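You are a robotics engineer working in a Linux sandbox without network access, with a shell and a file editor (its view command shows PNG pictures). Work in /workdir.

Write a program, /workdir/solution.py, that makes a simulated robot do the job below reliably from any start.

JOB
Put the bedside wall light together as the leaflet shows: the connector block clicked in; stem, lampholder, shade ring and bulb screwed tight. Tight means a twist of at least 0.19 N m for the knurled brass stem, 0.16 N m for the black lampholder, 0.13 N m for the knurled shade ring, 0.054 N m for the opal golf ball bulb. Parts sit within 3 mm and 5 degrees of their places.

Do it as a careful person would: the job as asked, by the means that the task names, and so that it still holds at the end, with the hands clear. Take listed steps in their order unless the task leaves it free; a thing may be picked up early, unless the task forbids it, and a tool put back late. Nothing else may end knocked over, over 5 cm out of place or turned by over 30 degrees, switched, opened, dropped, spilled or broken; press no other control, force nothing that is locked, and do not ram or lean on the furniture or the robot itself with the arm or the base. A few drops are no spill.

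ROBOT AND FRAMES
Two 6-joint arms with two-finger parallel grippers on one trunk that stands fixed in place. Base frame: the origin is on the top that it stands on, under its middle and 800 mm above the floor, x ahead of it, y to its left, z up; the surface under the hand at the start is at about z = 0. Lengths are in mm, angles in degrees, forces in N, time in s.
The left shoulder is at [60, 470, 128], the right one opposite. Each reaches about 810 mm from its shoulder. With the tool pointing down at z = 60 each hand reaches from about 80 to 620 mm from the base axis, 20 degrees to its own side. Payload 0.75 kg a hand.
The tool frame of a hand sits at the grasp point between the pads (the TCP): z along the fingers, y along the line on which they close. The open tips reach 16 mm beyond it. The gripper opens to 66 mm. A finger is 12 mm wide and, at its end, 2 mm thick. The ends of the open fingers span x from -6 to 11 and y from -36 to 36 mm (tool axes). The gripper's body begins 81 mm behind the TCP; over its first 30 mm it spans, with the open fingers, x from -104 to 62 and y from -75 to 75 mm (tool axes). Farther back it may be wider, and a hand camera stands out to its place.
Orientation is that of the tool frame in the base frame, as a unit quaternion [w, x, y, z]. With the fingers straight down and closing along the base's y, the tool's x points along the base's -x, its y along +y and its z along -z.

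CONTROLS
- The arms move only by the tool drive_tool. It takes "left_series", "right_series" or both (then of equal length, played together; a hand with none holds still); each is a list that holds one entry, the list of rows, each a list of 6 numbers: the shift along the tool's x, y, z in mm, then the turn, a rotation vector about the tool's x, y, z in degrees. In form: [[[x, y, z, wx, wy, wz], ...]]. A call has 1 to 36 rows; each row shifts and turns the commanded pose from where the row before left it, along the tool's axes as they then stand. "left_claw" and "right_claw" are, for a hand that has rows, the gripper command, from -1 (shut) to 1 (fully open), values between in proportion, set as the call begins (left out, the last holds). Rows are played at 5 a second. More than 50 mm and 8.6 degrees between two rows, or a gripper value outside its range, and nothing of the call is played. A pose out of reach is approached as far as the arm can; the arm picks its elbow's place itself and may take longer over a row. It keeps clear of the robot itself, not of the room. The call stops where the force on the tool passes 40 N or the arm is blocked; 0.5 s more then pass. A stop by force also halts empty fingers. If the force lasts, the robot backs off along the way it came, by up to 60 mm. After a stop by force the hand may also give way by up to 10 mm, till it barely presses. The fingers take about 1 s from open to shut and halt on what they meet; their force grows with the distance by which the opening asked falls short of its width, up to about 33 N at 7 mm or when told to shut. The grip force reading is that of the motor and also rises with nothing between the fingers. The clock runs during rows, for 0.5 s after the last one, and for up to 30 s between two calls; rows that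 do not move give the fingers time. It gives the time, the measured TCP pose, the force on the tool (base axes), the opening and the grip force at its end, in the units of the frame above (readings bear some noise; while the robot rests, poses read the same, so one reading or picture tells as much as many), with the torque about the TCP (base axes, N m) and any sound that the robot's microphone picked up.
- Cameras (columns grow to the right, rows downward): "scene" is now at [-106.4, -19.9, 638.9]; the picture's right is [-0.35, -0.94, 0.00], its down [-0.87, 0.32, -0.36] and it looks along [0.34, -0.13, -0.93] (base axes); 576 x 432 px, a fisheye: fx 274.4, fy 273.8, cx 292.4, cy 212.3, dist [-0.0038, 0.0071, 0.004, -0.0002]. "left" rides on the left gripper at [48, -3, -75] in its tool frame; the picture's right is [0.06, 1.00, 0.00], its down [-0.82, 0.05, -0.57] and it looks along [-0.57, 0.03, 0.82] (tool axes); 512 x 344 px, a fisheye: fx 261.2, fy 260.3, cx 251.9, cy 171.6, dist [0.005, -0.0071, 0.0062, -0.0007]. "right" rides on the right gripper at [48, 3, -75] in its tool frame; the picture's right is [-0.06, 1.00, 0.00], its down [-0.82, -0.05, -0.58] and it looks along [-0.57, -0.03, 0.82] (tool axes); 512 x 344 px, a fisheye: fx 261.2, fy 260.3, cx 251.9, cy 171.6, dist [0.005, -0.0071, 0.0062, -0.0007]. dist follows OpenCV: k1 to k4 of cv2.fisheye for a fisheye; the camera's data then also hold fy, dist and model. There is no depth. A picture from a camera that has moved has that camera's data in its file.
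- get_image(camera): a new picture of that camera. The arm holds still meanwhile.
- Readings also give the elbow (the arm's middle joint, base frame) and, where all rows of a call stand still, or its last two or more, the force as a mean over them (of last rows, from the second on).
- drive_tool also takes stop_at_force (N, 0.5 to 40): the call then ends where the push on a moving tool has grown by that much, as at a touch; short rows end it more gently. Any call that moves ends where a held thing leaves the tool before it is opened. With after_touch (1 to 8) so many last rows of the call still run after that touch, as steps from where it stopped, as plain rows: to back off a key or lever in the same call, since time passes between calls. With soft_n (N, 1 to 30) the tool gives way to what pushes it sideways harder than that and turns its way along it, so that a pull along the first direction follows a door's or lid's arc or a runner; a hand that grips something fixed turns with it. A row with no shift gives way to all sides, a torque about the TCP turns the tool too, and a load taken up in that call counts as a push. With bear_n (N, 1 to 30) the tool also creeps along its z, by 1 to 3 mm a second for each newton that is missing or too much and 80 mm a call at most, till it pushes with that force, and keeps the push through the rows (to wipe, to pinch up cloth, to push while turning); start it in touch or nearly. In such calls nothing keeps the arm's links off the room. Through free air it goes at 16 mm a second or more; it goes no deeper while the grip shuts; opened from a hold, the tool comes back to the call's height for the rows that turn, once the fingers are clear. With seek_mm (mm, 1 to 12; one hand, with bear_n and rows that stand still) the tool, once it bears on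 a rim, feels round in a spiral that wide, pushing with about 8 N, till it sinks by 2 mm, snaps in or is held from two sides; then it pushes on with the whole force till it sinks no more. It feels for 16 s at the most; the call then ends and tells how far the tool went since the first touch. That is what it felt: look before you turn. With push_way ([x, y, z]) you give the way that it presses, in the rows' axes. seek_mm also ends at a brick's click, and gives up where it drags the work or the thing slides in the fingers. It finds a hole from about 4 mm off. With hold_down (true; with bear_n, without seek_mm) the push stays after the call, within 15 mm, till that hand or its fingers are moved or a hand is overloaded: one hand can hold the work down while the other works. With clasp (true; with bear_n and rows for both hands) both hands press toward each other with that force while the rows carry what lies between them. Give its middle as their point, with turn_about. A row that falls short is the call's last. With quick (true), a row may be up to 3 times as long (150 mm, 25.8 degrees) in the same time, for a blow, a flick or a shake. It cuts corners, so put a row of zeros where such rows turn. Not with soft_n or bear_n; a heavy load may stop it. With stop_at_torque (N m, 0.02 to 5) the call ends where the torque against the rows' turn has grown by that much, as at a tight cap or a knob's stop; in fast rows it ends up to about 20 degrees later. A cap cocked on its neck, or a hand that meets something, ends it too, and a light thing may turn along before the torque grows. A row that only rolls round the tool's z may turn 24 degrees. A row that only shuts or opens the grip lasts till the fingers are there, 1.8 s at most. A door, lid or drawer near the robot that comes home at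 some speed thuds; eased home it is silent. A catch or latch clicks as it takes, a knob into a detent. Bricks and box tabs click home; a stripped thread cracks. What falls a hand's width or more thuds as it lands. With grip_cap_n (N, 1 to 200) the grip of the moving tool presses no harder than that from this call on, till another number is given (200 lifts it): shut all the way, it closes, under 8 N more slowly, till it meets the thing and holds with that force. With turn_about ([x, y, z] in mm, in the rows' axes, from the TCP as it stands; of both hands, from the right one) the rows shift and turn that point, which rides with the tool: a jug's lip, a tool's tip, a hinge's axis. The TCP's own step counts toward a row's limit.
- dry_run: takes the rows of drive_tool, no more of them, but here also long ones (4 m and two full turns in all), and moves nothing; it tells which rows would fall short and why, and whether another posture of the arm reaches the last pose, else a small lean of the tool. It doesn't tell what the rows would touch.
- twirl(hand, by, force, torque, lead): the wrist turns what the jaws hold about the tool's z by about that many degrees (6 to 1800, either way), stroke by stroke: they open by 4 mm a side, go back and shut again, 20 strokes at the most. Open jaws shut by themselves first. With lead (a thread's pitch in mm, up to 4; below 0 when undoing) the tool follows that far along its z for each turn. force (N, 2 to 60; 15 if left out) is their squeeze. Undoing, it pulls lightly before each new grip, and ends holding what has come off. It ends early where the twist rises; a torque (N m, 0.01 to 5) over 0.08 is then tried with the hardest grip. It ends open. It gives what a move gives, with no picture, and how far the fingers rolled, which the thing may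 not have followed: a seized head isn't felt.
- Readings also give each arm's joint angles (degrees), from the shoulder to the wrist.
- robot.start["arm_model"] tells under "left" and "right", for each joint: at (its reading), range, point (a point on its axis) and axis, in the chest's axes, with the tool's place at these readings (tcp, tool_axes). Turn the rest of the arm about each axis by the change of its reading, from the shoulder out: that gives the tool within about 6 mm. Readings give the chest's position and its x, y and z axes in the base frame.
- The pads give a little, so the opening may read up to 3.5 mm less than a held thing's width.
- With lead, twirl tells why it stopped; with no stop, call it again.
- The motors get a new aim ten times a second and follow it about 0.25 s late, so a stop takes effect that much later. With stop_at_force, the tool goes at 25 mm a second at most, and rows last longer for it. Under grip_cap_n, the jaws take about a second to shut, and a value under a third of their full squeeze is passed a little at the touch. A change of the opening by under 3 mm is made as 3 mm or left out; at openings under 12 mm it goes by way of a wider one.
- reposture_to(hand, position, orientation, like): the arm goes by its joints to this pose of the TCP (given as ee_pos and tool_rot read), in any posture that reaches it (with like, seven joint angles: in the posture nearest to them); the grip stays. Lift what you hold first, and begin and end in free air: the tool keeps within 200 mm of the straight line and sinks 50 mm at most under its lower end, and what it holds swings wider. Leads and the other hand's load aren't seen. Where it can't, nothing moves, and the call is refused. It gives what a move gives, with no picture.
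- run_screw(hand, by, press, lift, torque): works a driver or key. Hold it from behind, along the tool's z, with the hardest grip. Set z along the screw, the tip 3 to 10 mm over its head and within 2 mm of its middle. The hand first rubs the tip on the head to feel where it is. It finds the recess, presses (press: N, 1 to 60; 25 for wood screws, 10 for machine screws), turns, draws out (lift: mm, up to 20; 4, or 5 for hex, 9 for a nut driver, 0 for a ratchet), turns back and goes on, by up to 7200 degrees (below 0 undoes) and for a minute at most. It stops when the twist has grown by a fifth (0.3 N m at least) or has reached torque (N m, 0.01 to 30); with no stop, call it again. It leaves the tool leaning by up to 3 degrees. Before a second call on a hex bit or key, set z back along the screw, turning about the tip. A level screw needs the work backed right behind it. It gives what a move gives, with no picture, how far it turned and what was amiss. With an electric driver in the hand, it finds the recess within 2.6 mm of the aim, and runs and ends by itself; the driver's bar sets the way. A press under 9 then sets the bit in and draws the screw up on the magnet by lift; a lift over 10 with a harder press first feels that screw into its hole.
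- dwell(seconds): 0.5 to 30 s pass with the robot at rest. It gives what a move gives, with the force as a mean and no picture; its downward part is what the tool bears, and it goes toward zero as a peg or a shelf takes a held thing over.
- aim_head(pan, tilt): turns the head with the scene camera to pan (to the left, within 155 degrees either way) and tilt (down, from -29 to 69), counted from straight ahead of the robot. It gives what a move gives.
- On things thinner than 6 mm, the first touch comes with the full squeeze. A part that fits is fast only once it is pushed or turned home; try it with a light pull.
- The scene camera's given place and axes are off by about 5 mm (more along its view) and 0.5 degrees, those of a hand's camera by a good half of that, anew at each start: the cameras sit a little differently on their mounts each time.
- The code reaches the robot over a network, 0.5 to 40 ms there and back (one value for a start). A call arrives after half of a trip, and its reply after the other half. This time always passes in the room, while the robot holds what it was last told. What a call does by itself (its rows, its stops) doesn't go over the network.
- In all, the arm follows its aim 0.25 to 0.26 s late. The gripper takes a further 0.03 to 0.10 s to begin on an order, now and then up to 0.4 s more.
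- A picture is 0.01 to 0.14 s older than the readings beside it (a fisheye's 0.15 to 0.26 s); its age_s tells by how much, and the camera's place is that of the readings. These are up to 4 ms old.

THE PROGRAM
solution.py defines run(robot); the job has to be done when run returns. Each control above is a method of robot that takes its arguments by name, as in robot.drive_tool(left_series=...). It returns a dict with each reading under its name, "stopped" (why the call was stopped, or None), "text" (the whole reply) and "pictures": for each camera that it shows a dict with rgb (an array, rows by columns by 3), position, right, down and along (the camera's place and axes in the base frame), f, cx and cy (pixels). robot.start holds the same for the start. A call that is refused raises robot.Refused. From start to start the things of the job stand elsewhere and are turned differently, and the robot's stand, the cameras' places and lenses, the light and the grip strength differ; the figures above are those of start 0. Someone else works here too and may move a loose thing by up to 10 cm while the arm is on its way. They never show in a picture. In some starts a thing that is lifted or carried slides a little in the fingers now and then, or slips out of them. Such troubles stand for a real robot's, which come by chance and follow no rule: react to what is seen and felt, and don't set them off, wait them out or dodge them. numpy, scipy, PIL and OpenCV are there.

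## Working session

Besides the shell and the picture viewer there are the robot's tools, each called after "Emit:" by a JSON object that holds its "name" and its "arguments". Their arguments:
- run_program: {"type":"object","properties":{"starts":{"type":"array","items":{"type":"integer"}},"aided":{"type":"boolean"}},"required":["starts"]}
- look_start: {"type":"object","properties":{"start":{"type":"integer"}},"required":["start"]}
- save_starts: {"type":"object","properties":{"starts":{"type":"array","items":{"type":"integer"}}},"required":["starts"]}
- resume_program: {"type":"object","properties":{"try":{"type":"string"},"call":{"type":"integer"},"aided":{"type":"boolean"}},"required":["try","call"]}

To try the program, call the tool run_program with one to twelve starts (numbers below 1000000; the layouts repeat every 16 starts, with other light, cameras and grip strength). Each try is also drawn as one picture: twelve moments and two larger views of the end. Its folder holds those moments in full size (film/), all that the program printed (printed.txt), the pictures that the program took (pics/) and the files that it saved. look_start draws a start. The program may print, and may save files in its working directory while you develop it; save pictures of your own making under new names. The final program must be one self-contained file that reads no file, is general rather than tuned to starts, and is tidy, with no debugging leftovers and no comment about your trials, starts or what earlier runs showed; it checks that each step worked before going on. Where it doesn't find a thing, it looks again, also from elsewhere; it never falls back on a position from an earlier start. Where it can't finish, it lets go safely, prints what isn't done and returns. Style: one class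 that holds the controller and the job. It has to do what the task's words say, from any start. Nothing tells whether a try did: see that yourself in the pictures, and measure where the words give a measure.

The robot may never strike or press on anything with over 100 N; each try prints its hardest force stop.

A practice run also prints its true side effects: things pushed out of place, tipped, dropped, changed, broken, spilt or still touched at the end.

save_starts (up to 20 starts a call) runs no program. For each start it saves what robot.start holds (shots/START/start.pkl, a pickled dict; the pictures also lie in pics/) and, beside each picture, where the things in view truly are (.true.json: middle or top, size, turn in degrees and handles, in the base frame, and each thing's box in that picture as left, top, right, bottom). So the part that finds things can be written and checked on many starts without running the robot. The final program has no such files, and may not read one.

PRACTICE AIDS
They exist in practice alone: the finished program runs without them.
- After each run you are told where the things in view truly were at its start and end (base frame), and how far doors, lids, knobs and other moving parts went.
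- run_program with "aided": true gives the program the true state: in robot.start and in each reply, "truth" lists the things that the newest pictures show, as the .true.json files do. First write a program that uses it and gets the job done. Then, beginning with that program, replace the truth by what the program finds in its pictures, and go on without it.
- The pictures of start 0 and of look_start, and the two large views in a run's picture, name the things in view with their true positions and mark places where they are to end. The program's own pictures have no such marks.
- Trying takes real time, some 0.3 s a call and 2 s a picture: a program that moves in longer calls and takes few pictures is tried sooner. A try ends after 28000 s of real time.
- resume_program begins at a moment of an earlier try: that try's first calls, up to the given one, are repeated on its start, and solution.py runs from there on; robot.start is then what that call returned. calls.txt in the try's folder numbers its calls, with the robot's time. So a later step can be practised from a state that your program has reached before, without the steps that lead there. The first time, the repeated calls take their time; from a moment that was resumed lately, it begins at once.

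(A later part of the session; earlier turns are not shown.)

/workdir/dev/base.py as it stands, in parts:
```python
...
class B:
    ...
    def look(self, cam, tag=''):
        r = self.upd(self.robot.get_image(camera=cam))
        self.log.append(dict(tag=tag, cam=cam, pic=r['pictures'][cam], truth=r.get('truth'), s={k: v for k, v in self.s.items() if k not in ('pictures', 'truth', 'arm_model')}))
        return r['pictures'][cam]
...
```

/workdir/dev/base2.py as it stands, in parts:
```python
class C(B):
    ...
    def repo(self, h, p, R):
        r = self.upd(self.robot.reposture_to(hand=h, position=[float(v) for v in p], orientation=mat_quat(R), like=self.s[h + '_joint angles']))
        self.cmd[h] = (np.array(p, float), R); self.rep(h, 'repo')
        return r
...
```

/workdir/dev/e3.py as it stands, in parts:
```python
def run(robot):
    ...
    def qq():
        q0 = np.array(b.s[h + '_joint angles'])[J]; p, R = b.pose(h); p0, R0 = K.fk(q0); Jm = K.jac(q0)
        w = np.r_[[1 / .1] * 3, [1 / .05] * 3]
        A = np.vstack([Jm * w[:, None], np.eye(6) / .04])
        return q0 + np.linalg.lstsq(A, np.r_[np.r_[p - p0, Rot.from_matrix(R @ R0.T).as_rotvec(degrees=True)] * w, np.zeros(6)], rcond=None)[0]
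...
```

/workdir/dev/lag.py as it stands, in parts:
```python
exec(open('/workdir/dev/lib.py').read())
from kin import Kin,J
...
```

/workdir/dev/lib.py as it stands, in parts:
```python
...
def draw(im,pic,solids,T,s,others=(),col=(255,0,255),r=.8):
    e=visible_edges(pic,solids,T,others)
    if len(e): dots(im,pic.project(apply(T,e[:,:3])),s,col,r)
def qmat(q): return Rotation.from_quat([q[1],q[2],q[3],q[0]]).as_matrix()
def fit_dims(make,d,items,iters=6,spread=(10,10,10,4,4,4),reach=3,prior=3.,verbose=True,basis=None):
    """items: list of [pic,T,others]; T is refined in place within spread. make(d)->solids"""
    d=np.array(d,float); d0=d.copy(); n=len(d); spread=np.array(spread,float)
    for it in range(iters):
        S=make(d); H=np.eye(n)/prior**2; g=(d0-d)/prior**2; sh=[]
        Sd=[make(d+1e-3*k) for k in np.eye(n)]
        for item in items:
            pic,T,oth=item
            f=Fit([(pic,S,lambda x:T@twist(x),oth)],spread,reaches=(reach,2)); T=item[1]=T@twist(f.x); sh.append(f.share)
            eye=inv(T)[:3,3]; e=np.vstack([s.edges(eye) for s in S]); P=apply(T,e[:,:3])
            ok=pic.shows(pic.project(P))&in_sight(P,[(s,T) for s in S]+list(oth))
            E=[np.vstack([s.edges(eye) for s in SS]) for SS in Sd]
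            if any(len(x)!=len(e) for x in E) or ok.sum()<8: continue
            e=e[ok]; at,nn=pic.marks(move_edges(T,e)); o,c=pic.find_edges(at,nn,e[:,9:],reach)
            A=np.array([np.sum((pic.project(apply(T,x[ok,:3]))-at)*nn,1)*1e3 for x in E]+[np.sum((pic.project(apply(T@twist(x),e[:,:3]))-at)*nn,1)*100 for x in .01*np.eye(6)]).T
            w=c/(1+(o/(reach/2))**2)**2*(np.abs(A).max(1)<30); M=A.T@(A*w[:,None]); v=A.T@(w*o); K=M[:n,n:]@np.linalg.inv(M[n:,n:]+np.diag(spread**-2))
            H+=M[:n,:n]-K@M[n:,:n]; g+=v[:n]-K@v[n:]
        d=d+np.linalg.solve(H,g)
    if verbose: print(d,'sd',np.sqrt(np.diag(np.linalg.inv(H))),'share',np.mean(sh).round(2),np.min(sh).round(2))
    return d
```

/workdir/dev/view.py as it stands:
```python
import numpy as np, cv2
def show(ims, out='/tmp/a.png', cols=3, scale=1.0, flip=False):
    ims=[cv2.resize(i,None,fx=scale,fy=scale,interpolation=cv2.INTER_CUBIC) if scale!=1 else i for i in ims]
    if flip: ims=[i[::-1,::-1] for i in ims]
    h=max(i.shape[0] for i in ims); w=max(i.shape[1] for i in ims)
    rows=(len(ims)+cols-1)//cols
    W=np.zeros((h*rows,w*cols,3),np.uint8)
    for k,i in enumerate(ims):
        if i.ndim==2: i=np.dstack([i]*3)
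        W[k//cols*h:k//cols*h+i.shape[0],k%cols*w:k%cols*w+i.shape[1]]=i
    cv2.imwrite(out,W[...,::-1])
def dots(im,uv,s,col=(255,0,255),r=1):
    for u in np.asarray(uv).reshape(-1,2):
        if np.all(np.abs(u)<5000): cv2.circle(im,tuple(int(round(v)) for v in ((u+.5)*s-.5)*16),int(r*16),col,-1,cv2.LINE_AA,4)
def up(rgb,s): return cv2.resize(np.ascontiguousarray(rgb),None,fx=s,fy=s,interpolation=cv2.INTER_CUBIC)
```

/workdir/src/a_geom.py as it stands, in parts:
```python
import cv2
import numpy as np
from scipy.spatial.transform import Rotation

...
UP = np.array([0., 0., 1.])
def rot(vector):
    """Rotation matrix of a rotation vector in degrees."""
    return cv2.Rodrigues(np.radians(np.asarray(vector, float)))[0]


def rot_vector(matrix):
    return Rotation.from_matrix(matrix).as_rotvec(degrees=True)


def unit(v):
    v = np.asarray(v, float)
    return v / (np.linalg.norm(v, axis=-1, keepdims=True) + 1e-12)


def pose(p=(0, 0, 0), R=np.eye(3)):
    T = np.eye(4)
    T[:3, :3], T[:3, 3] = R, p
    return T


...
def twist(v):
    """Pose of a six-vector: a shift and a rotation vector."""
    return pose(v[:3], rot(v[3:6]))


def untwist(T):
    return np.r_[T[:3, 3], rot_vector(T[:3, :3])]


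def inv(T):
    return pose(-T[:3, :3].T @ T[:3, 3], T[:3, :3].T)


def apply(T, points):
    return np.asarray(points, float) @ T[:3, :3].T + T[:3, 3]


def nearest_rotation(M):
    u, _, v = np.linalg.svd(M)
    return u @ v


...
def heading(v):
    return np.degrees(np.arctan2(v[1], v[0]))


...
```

View /tmp/a.png

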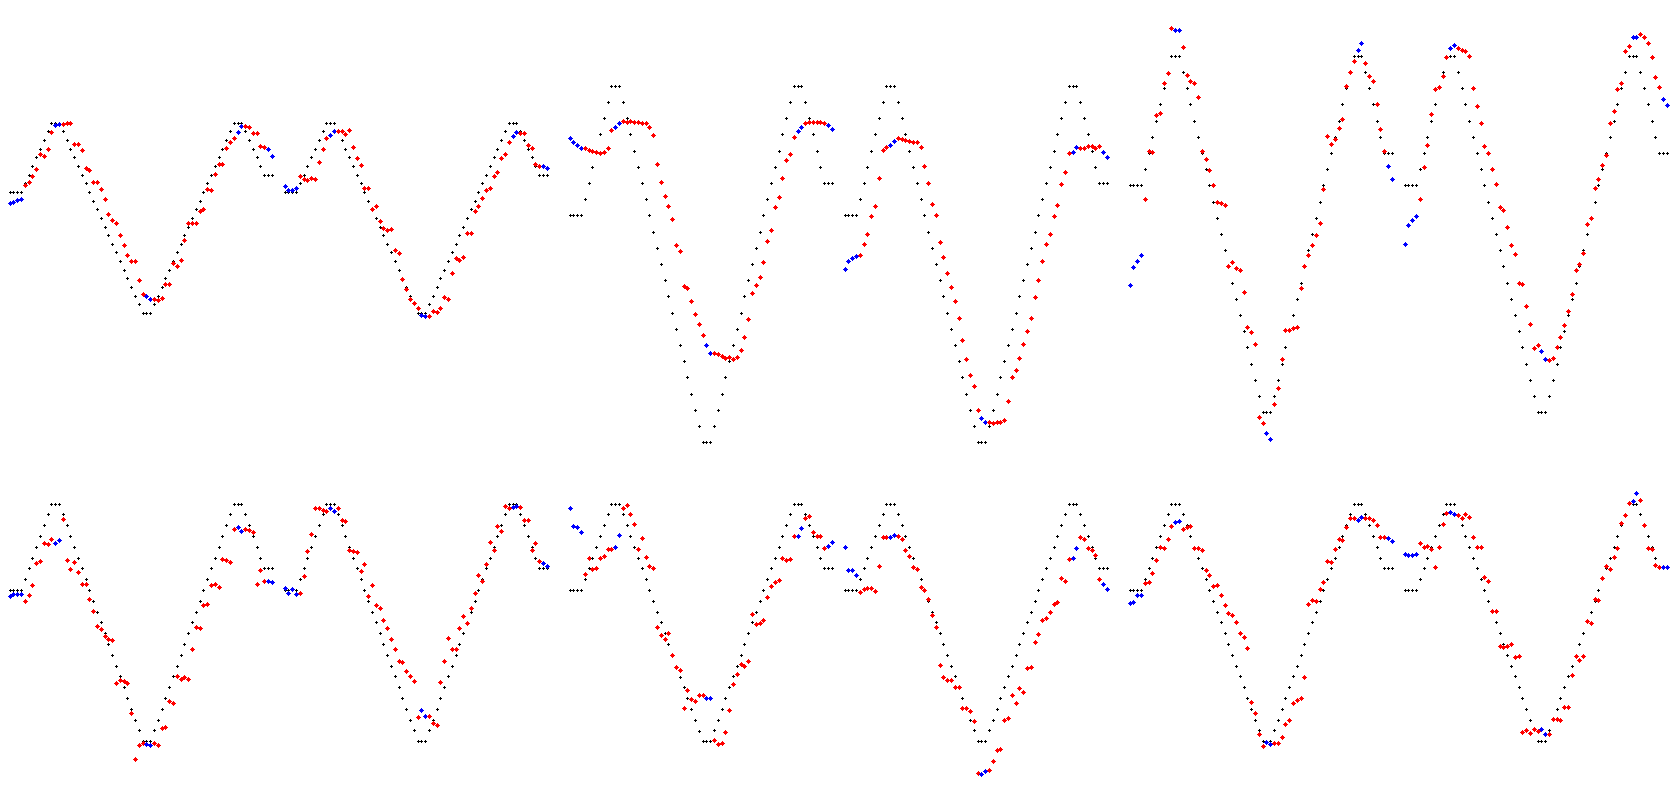

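```bash
cd /workdir; python3 - <<'EOF'
s=open('src/a_geom.py').read()
s=s.replace('import cv2\nimport numpy as np\n','from itertools import product\nfrom types import SimpleNamespace as Record\n\nimport cv2\nimport numpy as np\n')
s=s.replace('''    return Rotation.from_matrix(matrix).as_rotvec(degrees=True)
''','''    return Rotation.from_matrix(matrix).as_rotvec(degrees=True)
''')
open('src/a_geom.py','w').write(s)
EOF
cat > src/b_vision.py <<'EOF'

# ------------------------------------------------------------------ solids

# How an edge shows: weights of the fall, from inside to outside, of the
# brightness, the redness and the yellowness, and of any step in brightness.
OAK = (0., 1.6, .6, 0.)
STEEL = (0., -1.6, -.6, 0.)
BRASS = (0., 0., 1., .25)
BLACK = (-1., 0., 0., 0.)
WHITE = (1., 0., 0., 0.)
ORANGE = (0., 1., .4, 0.)
MAT = (-.4, -2., -1., 0.)
CREASE = (0., 0., 0., 1.)
NONE = (0., 0., 0., 0.)


def edge_rows(points, tangents, outward, look):
    """A row for each point of an edge: its place, tangent, outward direction and look."""
    rows = np.empty((len(points), 13))
    rows[:, :3], rows[:, 3:6], rows[:, 6:9], rows[:, 9:] = points, tangents, outward, look
    return rows


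def move_edges(T, edges):
    R = T[:3, :3].T
    return np.hstack([edges[:, :3] @ R + T[:3, 3], edges[:, 3:6] @ R, edges[:, 6:9] @ R, edges[:, 9:]])


def box(low, high, look=NONE, crease=NONE, step=4., fillet=0.):
    """A box between two corners, its edges rounded by the fillet."""
    low, high = np.array(low, float), np.array(high, float)
    middle, half = (low + high) / 2, (high - low) / 2

    def distance(p):
        over = np.abs(p - middle) - half + fillet
        return np.linalg.norm(np.maximum(over, 0), axis=-1) + np.minimum(over.max(-1), 0) - fillet

    def contains(p):
        return np.all(np.abs(p - middle) < half - .15 - .35 * fillet, -1)

    def edges(eye):
        rows, axes, ends = [np.zeros((0, 13))], np.eye(3), {-1: low + fillet, 1: high - fillet}
        for (i, j, k), a, b in product(((0, 1, 2), (1, 2, 0), (2, 0, 1)), (-1, 1), (-1, 1)):
            faces = int(a * (eye[j] - ends[a][j]) > 0) + int(b * (eye[k] - ends[b][k]) > 0)
            shows = (NONE, look, crease)[faces]
            if any(shows):
                run = np.linspace(ends[-1][i], ends[1][i], int(2 * (half[i] - fillet) / step + .01) + 2)
                foot, out = ends[a][j] * axes[j] + ends[b][k] * axes[k], a * axes[j] + b * axes[k]
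                side = unit((eye - foot)[k] * axes[j] - (eye - foot)[j] * axes[k])
                foot = foot + fillet * (side * np.sign(side @ out) if faces == 1 else unit(out))
                rows.append(edge_rows(run[1:-1, None] * axes[i] + foot, axes[i], out, shows))
        return np.vstack(rows)

    return Record(middle=middle, radius=np.linalg.norm(half), distance=distance, contains=contains, edges=edges)


def lathed(outline, look=NONE, crease=NONE, step=3., rims=None):
    """A body turned about z from an outline of (radius, z), anticlockwise.

    rims may give a corner of the outline its own looks, as an outer edge and as a crease.
    """
    outline = np.array(outline, float)
    sides = np.roll(outline, -1, 0) - outline
    normals = unit(sides)[:, ::-1] * (1, -1)
    low, (width, top) = outline[:, 1].min(), outline.max(0)
    grid = np.zeros((int(10 * (top - low)) + 11, int(10 * width) + 6), np.uint8)
    cv2.fillPoly(grid, [np.rint(10 * (outline - (0, low - .5))).astype(np.int32)], 1)
    grid = cv2.erode(grid, np.ones((5, 5), np.uint8)) > 0

    def distance(p):
        flat = np.stack([np.hypot(p[..., 0], p[..., 1]), p[..., 2]], -1)[..., None, :] - outline
        run = np.clip(np.sum(flat * sides, -1) / np.sum(sides ** 2, -1), 0, 1)
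        return np.linalg.norm(flat - run[..., None] * sides, axis=-1).min(-1) * np.where(contains(p), -1, 1)

    def contains(p):
        row = np.clip(10 * (p[..., 2] - low + .5), 0, grid.shape[0] - 1).astype(int)
        column = np.minimum(10 * np.hypot(p[..., 0], p[..., 1]), grid.shape[1] - 1).astype(int)
        return grid[row, column]

    def edges(eye):
        rows = []
        away, bearing = np.hypot(eye[0], eye[1]) + 1e-6, np.arctan2(eye[1], eye[0])
        for i, (r, z) in enumerate(outline):
            n0, n1, side = normals[i - 1], normals[i], sides[i]
            if r > 0:
                a = np.linspace(0, 2 * np.pi, max(12, int(2 * np.pi * r / step)), endpoint=False)
                out = np.c_[np.cos(a), np.sin(a), 0 * a]
                faces = sum((n[0] * (out @ eye - r) + n[1] * (eye[2] - z) > 0).astype(int) for n in (n0, n1))
                convex, n = n0[0] * n1[1] - n0[1] * n1[0] > 0, n0 + n1
                looks = (rims or {}).get(i, (look if convex else NONE, crease if n0 @ n1 < .8 else NONE))
                rows.append(edge_rows(r * out + z * UP, out[:, [1, 0, 2]] * (-1, 1, 0), n[0] * out + n[1] * UP,
                                      np.array((NONE,) + looks)[faces]))
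            cosine = (r - n1[1] / n1[0] * (eye[2] - z)) / away if n1[0] > .1 else 2
            for way in (-1, 1) if abs(cosine) < 1 else ():
                a = bearing + way * np.arccos(cosine)
                frame = np.array([[np.cos(a), np.sin(a), 0], UP])
                run = np.linspace(0, 1, int(np.linalg.norm(side) / step + .01) + 2)[1:-1, None]
                rows.append(edge_rows((outline[i] + run * side) @ frame, unit(side) @ frame, n1 @ frame, look))
        rows = np.vstack(rows)
        return rows[np.any(rows[:, 9:], 1)]

    return Record(middle=np.array([0, 0, (low + top) / 2]), radius=np.hypot(width, (top - low) / 2),
                  distance=distance, contains=contains, edges=edges)


def in_sight(points, bodies):
    """Which points the camera sees past the bodies, each given as (solids, pose in the camera's frame)."""
    seen = np.ones(len(points), bool)
    rays, far = unit(points), np.linalg.norm(points, axis=1)
    spread = np.linspace(0, 1, 70) ** 1.5
    for solids, T in bodies:
        for solid in solids:
            middle = apply(T, solid.middle)
            closest = rays @ middle
            half = np.sqrt(np.clip(solid.radius ** 2 - middle @ middle + closest ** 2, 0, None))
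            near, end = np.maximum(closest - half, 0), np.minimum(closest + half, far - .5)
            test = np.flatnonzero(seen & (end > near))
            if len(test):
                depth = end[test, None] - spread * (end - near)[test, None]
                seen[test] = ~solid.contains(apply(inv(T), rays[test, None] * depth[..., None])).any(1)
    return seen


# ---------------------------------------------------------------- pictures

def develop(data):
    """A fisheye picture with its lens, split into brightness, redness and yellowness."""
    axes = np.array([data['right'], data['down'], data['along']], float).T
    rgb = cv2.GaussianBlur(data['rgb'].astype(np.float32), (0, 0), .6)
    r, g, b = cv2.split(np.log(cv2.GaussianBlur(rgb, (0, 0), .5) + 10))
    return Record(focal=np.array([data['f'], data['fy']]), centre=np.array([data['cx'], data['cy']]),
                  dist=np.array(data['dist']), given=pose(data['position'], nearest_rotation(axes)),
                  rgb=rgb, tones=np.dstack([(r + g + b) / 3, r - g, g - b]),
                  size=np.array(r.shape[::-1]), hidden=np.zeros(r.shape, np.uint8))


def stretch(picture, angle):
    a, k = angle * angle, picture.dist
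    return 1 + a * (k[0] + a * (k[1] + a * (k[2] + a * k[3])))


def project(picture, points):
    """Pixels of points that are given in the camera's frame."""
    radius = np.hypot(points[..., 0], points[..., 1]) + 1e-9
    angle = np.minimum(np.arctan2(radius, points[..., 2]), 1.6)
    scale = angle * stretch(picture, angle) / radius
    return points[..., :2] * scale[..., None] * picture.focal + picture.centre


def rays_of(picture, pixels):
    m = (np.asarray(pixels, float) - picture.centre) / picture.focal
    angle = radius = np.hypot(m[..., 0], m[..., 1]) + 1e-9
    for _ in range(5):
        angle = radius / stretch(picture, angle)
    return np.concatenate([m * (np.sin(angle) / radius)[..., None], np.cos(angle)[..., None]], -1)


def sample(image, pixels):
    grid = pixels.reshape(len(pixels), -1, 2).astype(np.float32)
    values = cv2.remap(image, grid, None, cv2.INTER_LINEAR, borderMode=cv2.BORDER_REPLICATE)
    return values.reshape(pixels.shape[:-1] + image.shape[2:])


def shown(picture, pixels):
    """Which pixels lie in the picture and are not hidden by the robot."""
    inside = np.all((pixels > 3) & (pixels < picture.size - 4), -1)
    inside &= np.linalg.norm((pixels - picture.centre) / picture.focal, axis=-1) < 1.03
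    at = np.clip(np.rint(pixels).astype(int), 0, picture.size - 1)
    return inside & (picture.hidden[at[..., 1], at[..., 0]] == 0)


def marks(picture, edges):
    """Pixels and outward normals of edges that are given in the camera's frame."""
    at = project(picture, edges[:, :3])
    normal = unit(project(picture, edges[:, :3] + .1 * edges[:, 3:6]) - at)[:, ::-1] * (1, -1)
    outward = project(picture, edges[:, :3] + .1 * edges[:, 6:9]) - at
    return at, normal * np.where(np.sum(normal * outward, 1) < 0, -1, 1)[:, None]


def profiles(image, at, normal, steps):
    along = normal[:, ::-1] * (1, -1)
    line = at[:, None] + steps[None, :, None] * normal[:, None]
    return sum(sample(image, line + side * along[:, None]) for side in (-1.3, 0, 1.3)) / 3


def response(fall, look):
    return np.sum(fall * look[..., :3], -1) + np.abs(fall[..., 0]) * look[..., 3]


def find_edges(picture, at, normal, look, reach):
    """How far along each normal its edge lies, and how clearly it shows."""
    steps = np.arange(-reach - 1.5, reach + 1.75, .5)
    tones = profiles(picture.tones, at, normal, steps)
    strength = response(tones[:, :-4] - tones[:, 4:], look[:, None])
    steps, before, here, after = steps[3:-3], strength[:, :-2], strength[:, 1:-1], strength[:, 2:]
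    peaks = np.where((here >= before) & (here > after), here, 0)
    best = np.argmax(np.sqrt(np.clip(peaks, 0, .5)) * np.exp(-.5 * (steps / reach) ** 2), 1)
    pick = np.arange(len(at)), best
    bend = np.minimum(before[pick] - 2 * here[pick] + after[pick], -1e-6)
    offset = steps[best] + np.clip(.25 * (before[pick] - after[pick]) / bend, -.5, .5)
    steps = np.arange(-2.5, 2.75, .5)
    colours = profiles(picture.rgb, at + offset[:, None] * normal, normal, steps)
    slope = np.sum(np.diff(colours, axis=1) * unit(colours[:, -1] - colours[:, 0])[:, None], -1)
    slope = np.clip(slope, 0, None) ** 2 + 1e-6
    offset += np.clip(slope @ (steps[1:] - .25) / slope.sum(1), -1, 1)
    return offset, np.clip((peaks[pick] - .03) / .12, 0, 1)


def visible_edges(picture, solids, T, others=()):
    """The edges of a body that show in the picture, in the body's frame; T is its pose in the camera's."""
    edges = np.vstack([solid.edges(inv(T)[:3, 3]) for solid in solids])
    edges = edges[shown(picture, project(picture, apply(T, edges[:, :3])))]
    return edges[in_sight(apply(T, edges[:, :3]), [(solids, T)] + list(others))]


def fit_edges(sights, spread, reaches=(8, 5, 3, 2, 2), x=None):
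    """Fits bodies to the edges in pictures.

    A sight is (picture, solids, place, others): place(x) is the pose of the solids in the
    camera's frame and others are the bodies that may hide them.  The unknowns x are
    expected near zero, within spread.  Support counts the points that lie on an edge.
    """
    spread = np.asarray(spread, float)
    x = np.zeros(len(spread)) if x is None else np.array(x, float)
    for reach in reaches:
        slopes, offsets, weights = [np.zeros((0, len(x)))], [np.zeros(0)], [np.zeros(0)]
        for picture, solids, place, others in sights:
            T = place(x)
            edges = visible_edges(picture, solids, T, others)
            if len(edges):
                at, normal = marks(picture, move_edges(T, edges))
                offset, clear = find_edges(picture, at, normal, edges[:, 9:], reach)
                nudged = np.array([apply(place(x + d), edges[:, :3]) for d in .01 * np.eye(len(x))])
                slopes.append(100 * np.sum((project(picture, nudged) - at) * normal, -1).T)
                offsets.append(offset)
                weights.append(clear)
        A, b, clear = np.vstack(slopes), np.concatenate(offsets), np.concatenate(weights)
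        step = np.zeros(len(x))
        for width in reach * np.array([1., .7, .5, .4, .4, .4]):
            w = clear / (1 + ((b - A @ step) / width) ** 2) ** 2
            evidence = A.T @ (A * w[:, None])
            step = np.linalg.solve(evidence + np.diag(spread ** -2.), A.T @ (w * b) - x / spread ** 2)
        x = x + step
    support = np.sum(clear * np.exp(-.5 * ((b - A @ step) / .8) ** 2))
    return Record(x=x, evidence=evidence, support=support, count=len(b), share=support / max(len(b), 1))


def edge_scores(picture, edges, poses, blur=1.5):
    """How well a body's edges lie on the picture's at each of several poses close to each other."""
    normal = marks(picture, move_edges(poses[len(poses) // 2], edges))[1]
    at = project(picture, np.einsum('kij,nj->kni', poses[:, :3, :3], edges[:, :3]) + poses[:, None, :3, 3])
    tones = cv2.GaussianBlur(picture.tones, (0, 0), blur)
    fall = sample(tones, at - 1.5 * blur * normal) - sample(tones, at + 1.5 * blur * normal)
    return np.mean(np.tanh(response(fall, edges[:, 9:]) / .3) * shown(picture, at), 1)

EOF
cat > src/c_arm.py <<'EOF'

# -------------------------------------------------------------------- arms

JOINTS = [0, 1, 3, 4, 5, 6]

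# What the readings of an arm leave out: its joints' offsets, its camera's place on the
# hand, its base's place at the bench, and the flex of its shoulder and elbow.
FAULTS = np.array([.5, .5, .8, 2.5, 2.5, 4., 3., 3., 3., .3, .3, .3, 8., 8., 3., .4, .4, 1., .5, .7])


def read_pose(reading, hand):
    w, x, y, z = reading[hand + '_tool_rot']
    return pose(reading[hand + '_ee_pos'], Rotation.from_quat([x, y, z, w]).as_matrix())


def make_arm(start, hand):
    """The measures of an arm: a waist, a shoulder, an elbow and a wrist of three joints."""
    model = start['arm_model'][hand]
    at, points = np.array(model['at'])[JOINTS], np.array(model['point'])[JOINTS]
    upper = points[2] - points[1]
    sense = np.sign(model['axis'][0][2])
    outward = rot((0, 0, sense * at[0]))[:, 0]
    tool = read_pose(start, hand)
    return Record(hand=hand, side=np.sign(points[1, 1]), sense=sense, limits=np.array(model['range'])[JOINTS],
                  shoulder=points[1] + start['chest position'], upper=np.linalg.norm(upper),
                  crank=np.degrees(np.arctan2(upper @ outward, upper[2])) - at[1],
                  fore=np.linalg.norm(points[4] - points[2]), length=np.linalg.norm(model['tcp'] - points[4]),
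                  mount=inv(tool) @ develop(start['pictures'][hand]).given, aim=tool, base=np.eye(4),
                  faults=np.zeros(len(FAULTS)), doubt=np.diag(FAULTS ** 2), sightings=[],
                  ways=np.zeros(6), trim=np.zeros(6), held=None, grip=None)


def forward(arm, q):
    """The tool's pose at these joint angles, and the places of the elbow and the wrist."""
    waist = rot((0, 0, arm.sense * q[0]))
    elbow = arm.shoulder + arm.upper * waist @ rot((0, q[1] + arm.crank, 0))[:, 2]
    fore = waist @ rot((0, q[1] + q[2], 0))
    wrist = elbow + arm.fore * fore[:, 2]
    R = fore @ rot((0, 0, arm.sense * q[3])) @ rot((0, q[4], 0)) @ rot((0, 0, arm.sense * q[5]))
    return pose(wrist + arm.length * R[:, 2], R), elbow, wrist


def backward(arm, T):
    """The joint angles for a pose of the tool, elbow up; the arm stretches toward what it can't reach."""
    wrist = T[:3, 3] - arm.length * T[:3, 2] - arm.shoulder
    span = np.linalg.norm(wrist)
    bend = np.arccos(np.clip((span ** 2 - arm.upper ** 2 - arm.fore ** 2) / (2 * arm.upper * arm.fore), -1, 1))
    lean = np.arctan2(np.hypot(wrist[0], wrist[1]), wrist[2])
    lean -= np.arctan2(arm.fore * np.sin(bend), arm.upper + arm.fore * np.cos(bend))
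    R = (rot((0, 0, heading(wrist))) @ rot((0, np.degrees(lean + bend), 0))).T @ T[:3, :3]
    return np.array([arm.sense * heading(wrist), np.degrees(lean) - arm.crank, np.degrees(bend) + arm.crank,
                     arm.sense * heading(R[:, 2]), np.degrees(np.arccos(np.clip(R[2, 2], -1, 1))),
                     arm.sense * heading((-R[2, 0], R[2, 1]))])


def slack(arm, q):
    """By how many degrees a posture keeps off the joints' limits and the arm's singular postures."""
    return min(np.min(q - arm.limits[:, 0]), np.min(arm.limits[:, 1] - q), q[2] - 24, q[4] - 14, 150 - q[2])


def joint_slopes(arm, q):
    T = inv(forward(arm, q)[0])
    return np.array([untwist(T @ forward(arm, q + d)[0]) for d in .01 * np.eye(6)]).T * 100


def read_joints(arm, reading):
    """The joint angles, from both of the rounded readings that tell them."""
    q = np.array(reading[arm.hand + '_joint angles'])[JOINTS]
    weights = np.array([8, 8, 8, 15, 15, 15])
    A = np.vstack([joint_slopes(arm, q) * weights[:, None], 20 * np.eye(6)])
    miss = untwist(inv(forward(arm, q)[0]) @ read_pose(reading, arm.hand))
    return q + np.linalg.lstsq(A, np.r_[miss * weights, np.zeros(6)], rcond=None)[0]


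def burden(arm, q):
    """The weight's torque on the shoulder and on the elbow, each about 1 with the arm well out."""
    upper, fore = np.sin(np.radians([q[1] + arm.crank, q[1] + q[2]]))
    return .75 * upper + .48 * fore, fore


def joint_faults(arm, q, faults):
    return faults[:6] + np.r_[0, faults[18:] * (np.array(burden(arm, q)) - .9), 0, 0, 0]


def true_tool(arm, q, faults=None):
    """Where the tool truly is, in the bench's frame, when the motors read q."""
    faults = arm.faults if faults is None else faults
    return twist(faults[12:18]) @ arm.base @ forward(arm, q + joint_faults(arm, q, faults))[0]


def true_mount(arm, faults=None):
    return arm.mount @ twist((arm.faults if faults is None else faults)[6:12])


def motor_angles(arm, T):
    """What the motors read when the tool truly is at T in the bench's frame."""
    q = backward(arm, inv(twist(arm.faults[12:18]) @ arm.base) @ T)
    return q - joint_faults(arm, q, arm.faults)


def camera_slopes(arm, q):
    """The hand camera's pose, and how it changes with each of the arm's faults."""
    poses = [true_tool(arm, q, f) @ true_mount(arm, f)
             for f in arm.faults + np.vstack([0 * FAULTS, .01 * np.eye(len(FAULTS))])]
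    change = inv(poses[0]) @ np.array(poses[1:])
    return poses[0], 100 * np.vstack([change[:, :3, 3].T, np.degrees(change[:, [2, 0, 1], [1, 2, 0]]).T])


def calibrate(arm):
    """Fits the arm's faults to the camera poses that its pictures have shown."""
    early = len(arm.sightings) < 8
    for _ in range(2 if early else 1):
        normal, pull = np.diag(FAULTS ** -2.), np.zeros(len(FAULTS))
        for s in arm.sightings:
            if early or s.slopes is None:
                camera, s.slopes = camera_slopes(arm, s.q)
                s.target = untwist(inv(camera) @ s.camera) + s.slopes @ arm.faults
            normal = normal + s.slopes.T @ s.weight @ s.slopes
            pull = pull + s.slopes.T @ s.weight @ s.target
        arm.doubt = np.linalg.inv(normal)
        arm.faults = arm.doubt @ pull


def lag(arm, q, ways):
    """By how much each joint trails its command when it has last turned these ways."""
    shoulder, elbow = burden(arm, q)
    sag = np.array([0, 1.2 * shoulder, .25 * elbow, 0, 0, 0])
    friction = np.array([.18, .45 + .6 * abs(shoulder), .35, .15, .15, .2])
    return sag - friction * ways + arm.trim

EOF
python3 - <<'EOF'
s=open('/workdir/dev/lib.py').read()
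s=s.replace('pic.project(','project(pic,').replace('pic.shows(','shown(pic,').replace('pic.marks(','marks(pic,').replace('pic.find_edges(','find_edges(pic,').replace('Fit([','fit_edges([').replace('[(s,T) for s in S]+list(oth)','[(S,T)]+list(oth)')
open('/workdir/dev/lib.py','w').write(s)
exec(s)
st=pickle.load(open('shots/3/start.pkl','rb'))
for h in ('left','right'):
    a=make_arm(st,h); q=read_joints(a,st); print(a.shoulder,a.upper,a.crank,a.fore,a.length,q,untwist(inv(forward(a,q)[0])@read_pose(st,h)))
    q=np.array([30,20,70,40,60,-100.]); print(backward(a,forward(a,q)[0]))
    t=time.time(); [forward(a,q) for _ in range(1000)]; print(time.time()-t); T=forward(a,q)[0]
    t=time.time(); [backward(a,T) for _ in range(1000)]; print(time.time()-t)
D=pickle.load(open('runs/004_start0/log.pkl','rb')); st=pickle.load(open('shots/0/start.pkl','rb'))
for e in D['log'][::6]:
    a=make_arm(st,e['cam']); q=np.array(e['s'][e['cam']+'_joint angles'])[JOINTS]; print(untwist(inv(forward(a,q)[0])@read_pose(e['s'],e['cam'])),read_joints(a,e['s'])-q)
EOF
```

```text
[ 59.9 469.9 128.1] 305.8961588513331 11.220309853813548 300.0504790864364 199.73925503015175 [51.57 15.72 69.29  0.16 96.09 51.49] [-0.06 -0.02 -0.01 -0.04 -0.01  0.02]
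[  30.   20.   70.   40.   60. -100.]
0.05610322952270508
0.046488285064697266
[  59.9 -470.1  128.1] 305.8675530356236 11.234202365328148 299.92247331602215 199.71204270148556 [ 51.79  17.04  62.61   0.06 100.97  51.74] [ 0.01  0.01  0.05  0.01 -0.09  0.06]
[  30.   20.   70.   40.   60. -100.]
0.05678701400756836
0.0473630428314209
[-0.24  0.02  0.15 -0.03 -0.09  0.05] [ 0.01  0.02 -0.01 -0.04 -0.02 -0.02]
[-0.02 -0.09  0.13 -0.09 -0.08 -0.06] [ 0.    0.02 -0.   -0.01 -0.02  0.03]
[ 0.03  0.21 -0.3  -0.04 -0.11 -0.11] [-0.03 -0.03 -0.    0.02 -0.02  0.03]
[ 0.2  -0.1   0.2  -0.08  0.03  0.06] [-0.02 -0.    0.03  0.03  0.02  0.02]
[ 0.   -0.59  0.2   0.02 -0.1  -0.04] [ 0.06 -0.    0.03  0.    0.04  0.  ]
[ 0.15 -0.    0.22 -0.    0.   -0.03] [ 0.01  0.02  0.02 -0.   -0.   -0.01]
```

```bash
cd /workdir && ls -la . src dev runs && cat src/a_geom.py
```

```text
.:
total 44
drwxr-xr-x  8 agent agent 4096 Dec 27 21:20 .
drwxr-xr-x 22 root  root  4096 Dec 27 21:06 ..
drwxr-xr-x  2 agent agent 4096 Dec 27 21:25 dev
drwxr-xr-x  2 agent agent 4096 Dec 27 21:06 pics
drwxr-xr-x  7 agent agent 4096 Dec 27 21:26 runs
drwxr-xr-x 17 agent agent 4096 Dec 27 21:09 shots
-rw-r--r--  1 agent agent 6840 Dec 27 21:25 solution.py
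drwxr-xr-x  2 agent agent 4096 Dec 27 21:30 src
drwxr-xr-x  3 agent agent 4096 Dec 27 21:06 start0

dev:
total 68
drwxr-xr-x 2 agent agent 4096 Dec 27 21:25 .
drwxr-xr-x 8 agent agent 4096 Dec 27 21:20 ..
-rw-r--r-- 1 agent agent 2864 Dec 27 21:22 ba1.py
-rw-r--r-- 1 agent agent 1599 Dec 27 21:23 ba2.py
-rw-r--r-- 1 agent agent 2458 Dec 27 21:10 base.py
-rw-r--r-- 1 agent agent 1640 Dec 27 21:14 base2.py
-rw-r--r-- 1 agent agent 1193 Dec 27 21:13 cam.py
-rw-r--r-- 1 agent agent 1401 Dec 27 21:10 e1.py
-rw-r--r-- 1 agent agent 1453 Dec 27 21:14 e2.py
-rw-r--r-- 1 agent agent 1274 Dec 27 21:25 e3.py
-rw-r--r-- 1 agent agent 1234 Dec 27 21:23 err1.py
-rw-r--r-- 1 agent agent 1851 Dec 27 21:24 err2.py
-rw-r--r-- 1 agent agent 1468 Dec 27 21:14 kin.py
-rw-r--r-- 1 agent agent 1340 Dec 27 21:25 lag.py
-rw-r--r-- 1 agent agent 2017 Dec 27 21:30 lib.py
-rw-r--r-- 1 agent agent  680 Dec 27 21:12 mont.py
-rw-r--r-- 1 agent agent  878 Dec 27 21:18 view.py

runs:
total 28
drwxr-xr-x 7 agent agent 4096 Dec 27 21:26 .
drwxr-xr-x 8 agent agent 4096 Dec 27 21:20 ..
drwxr-xr-x 3 agent agent 4096 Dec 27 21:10 002_start3
drwxr-xr-x 4 agent agent 4096 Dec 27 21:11 003_start0
drwxr-xr-x 4 agent agent 4096 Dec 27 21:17 004_start0
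drwxr-xr-x 4 agent agent 4096 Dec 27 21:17 004_start6
drwxr-xr-x 4 agent agent 4096 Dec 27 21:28 005_start16

src:
total 36
drwxr-xr-x 2 agent agent  4096 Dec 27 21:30 .
drwxr-xr-x 8 agent agent  4096 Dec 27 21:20 ..
-rw-r--r-- 1 agent agent  1723 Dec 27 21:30 a_geom.py
-rw-r--r-- 1 agent agent 12988 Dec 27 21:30 b_vision.py
-rw-r--r-- 1 agent agent  6151 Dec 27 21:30 c_arm.py
from itertools import product
from types import SimpleNamespace as Record

import cv2
import numpy as np
from scipy.spatial.transform import Rotation

# ---------------------------------------------------------------- geometry

UP = np.array([0., 0., 1.])


def rot(vector):
    """Rotation matrix of a rotation vector in degrees."""
    return cv2.Rodrigues(np.radians(np.asarray(vector, float)))[0]


def rot_vector(matrix):
    return Rotation.from_matrix(matrix).as_rotvec(degrees=True)


def unit(v):
    v = np.asarray(v, float)
    return v / (np.linalg.norm(v, axis=-1, keepdims=True) + 1e-12)


def pose(p=(0, 0, 0), R=np.eye(3)):
    T = np.eye(4)
    T[:3, :3], T[:3, 3] = R, p
    return T


def shift(x=0., y=0., z=0.):
    return pose((x, y, z))


def turn(x=0., y=0., z=0.):
    return pose(R=rot((x, y, z)))


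def twist(v):
    """Pose of a six-vector: a shift and a rotation vector."""
    return pose(v[:3], rot(v[3:6]))


def untwist(T):
    return np.r_[T[:3, 3], rot_vector(T[:3, :3])]


def inv(T):
    return pose(-T[:3, :3].T @ T[:3, 3], T[:3, :3].T)


def apply(T, points):
    return np.asarray(points, float) @ T[:3, :3].T + T[:3, 3]


def nearest_rotation(M):
    u, _, v = np.linalg.svd(M)
    return u @ v


def wrap(angle, period=360.):
    return (angle + period / 2) % period - period / 2


def heading(v):
    return np.degrees(np.arctan2(v[1], v[0]))


def angle_between(a, b):
    return np.degrees(np.arccos(np.clip(unit(a) @ unit(b), -1, 1)))


def swing(a, b):
    """The least rotation that takes direction a to direction b."""
    axis = np.cross(a, b)
    if np.linalg.norm(axis) < 1e-9:
        axis = np.cross(a, (0.6, 0.8, 0.))
    return rot(unit(axis) * angle_between(a, b))
```

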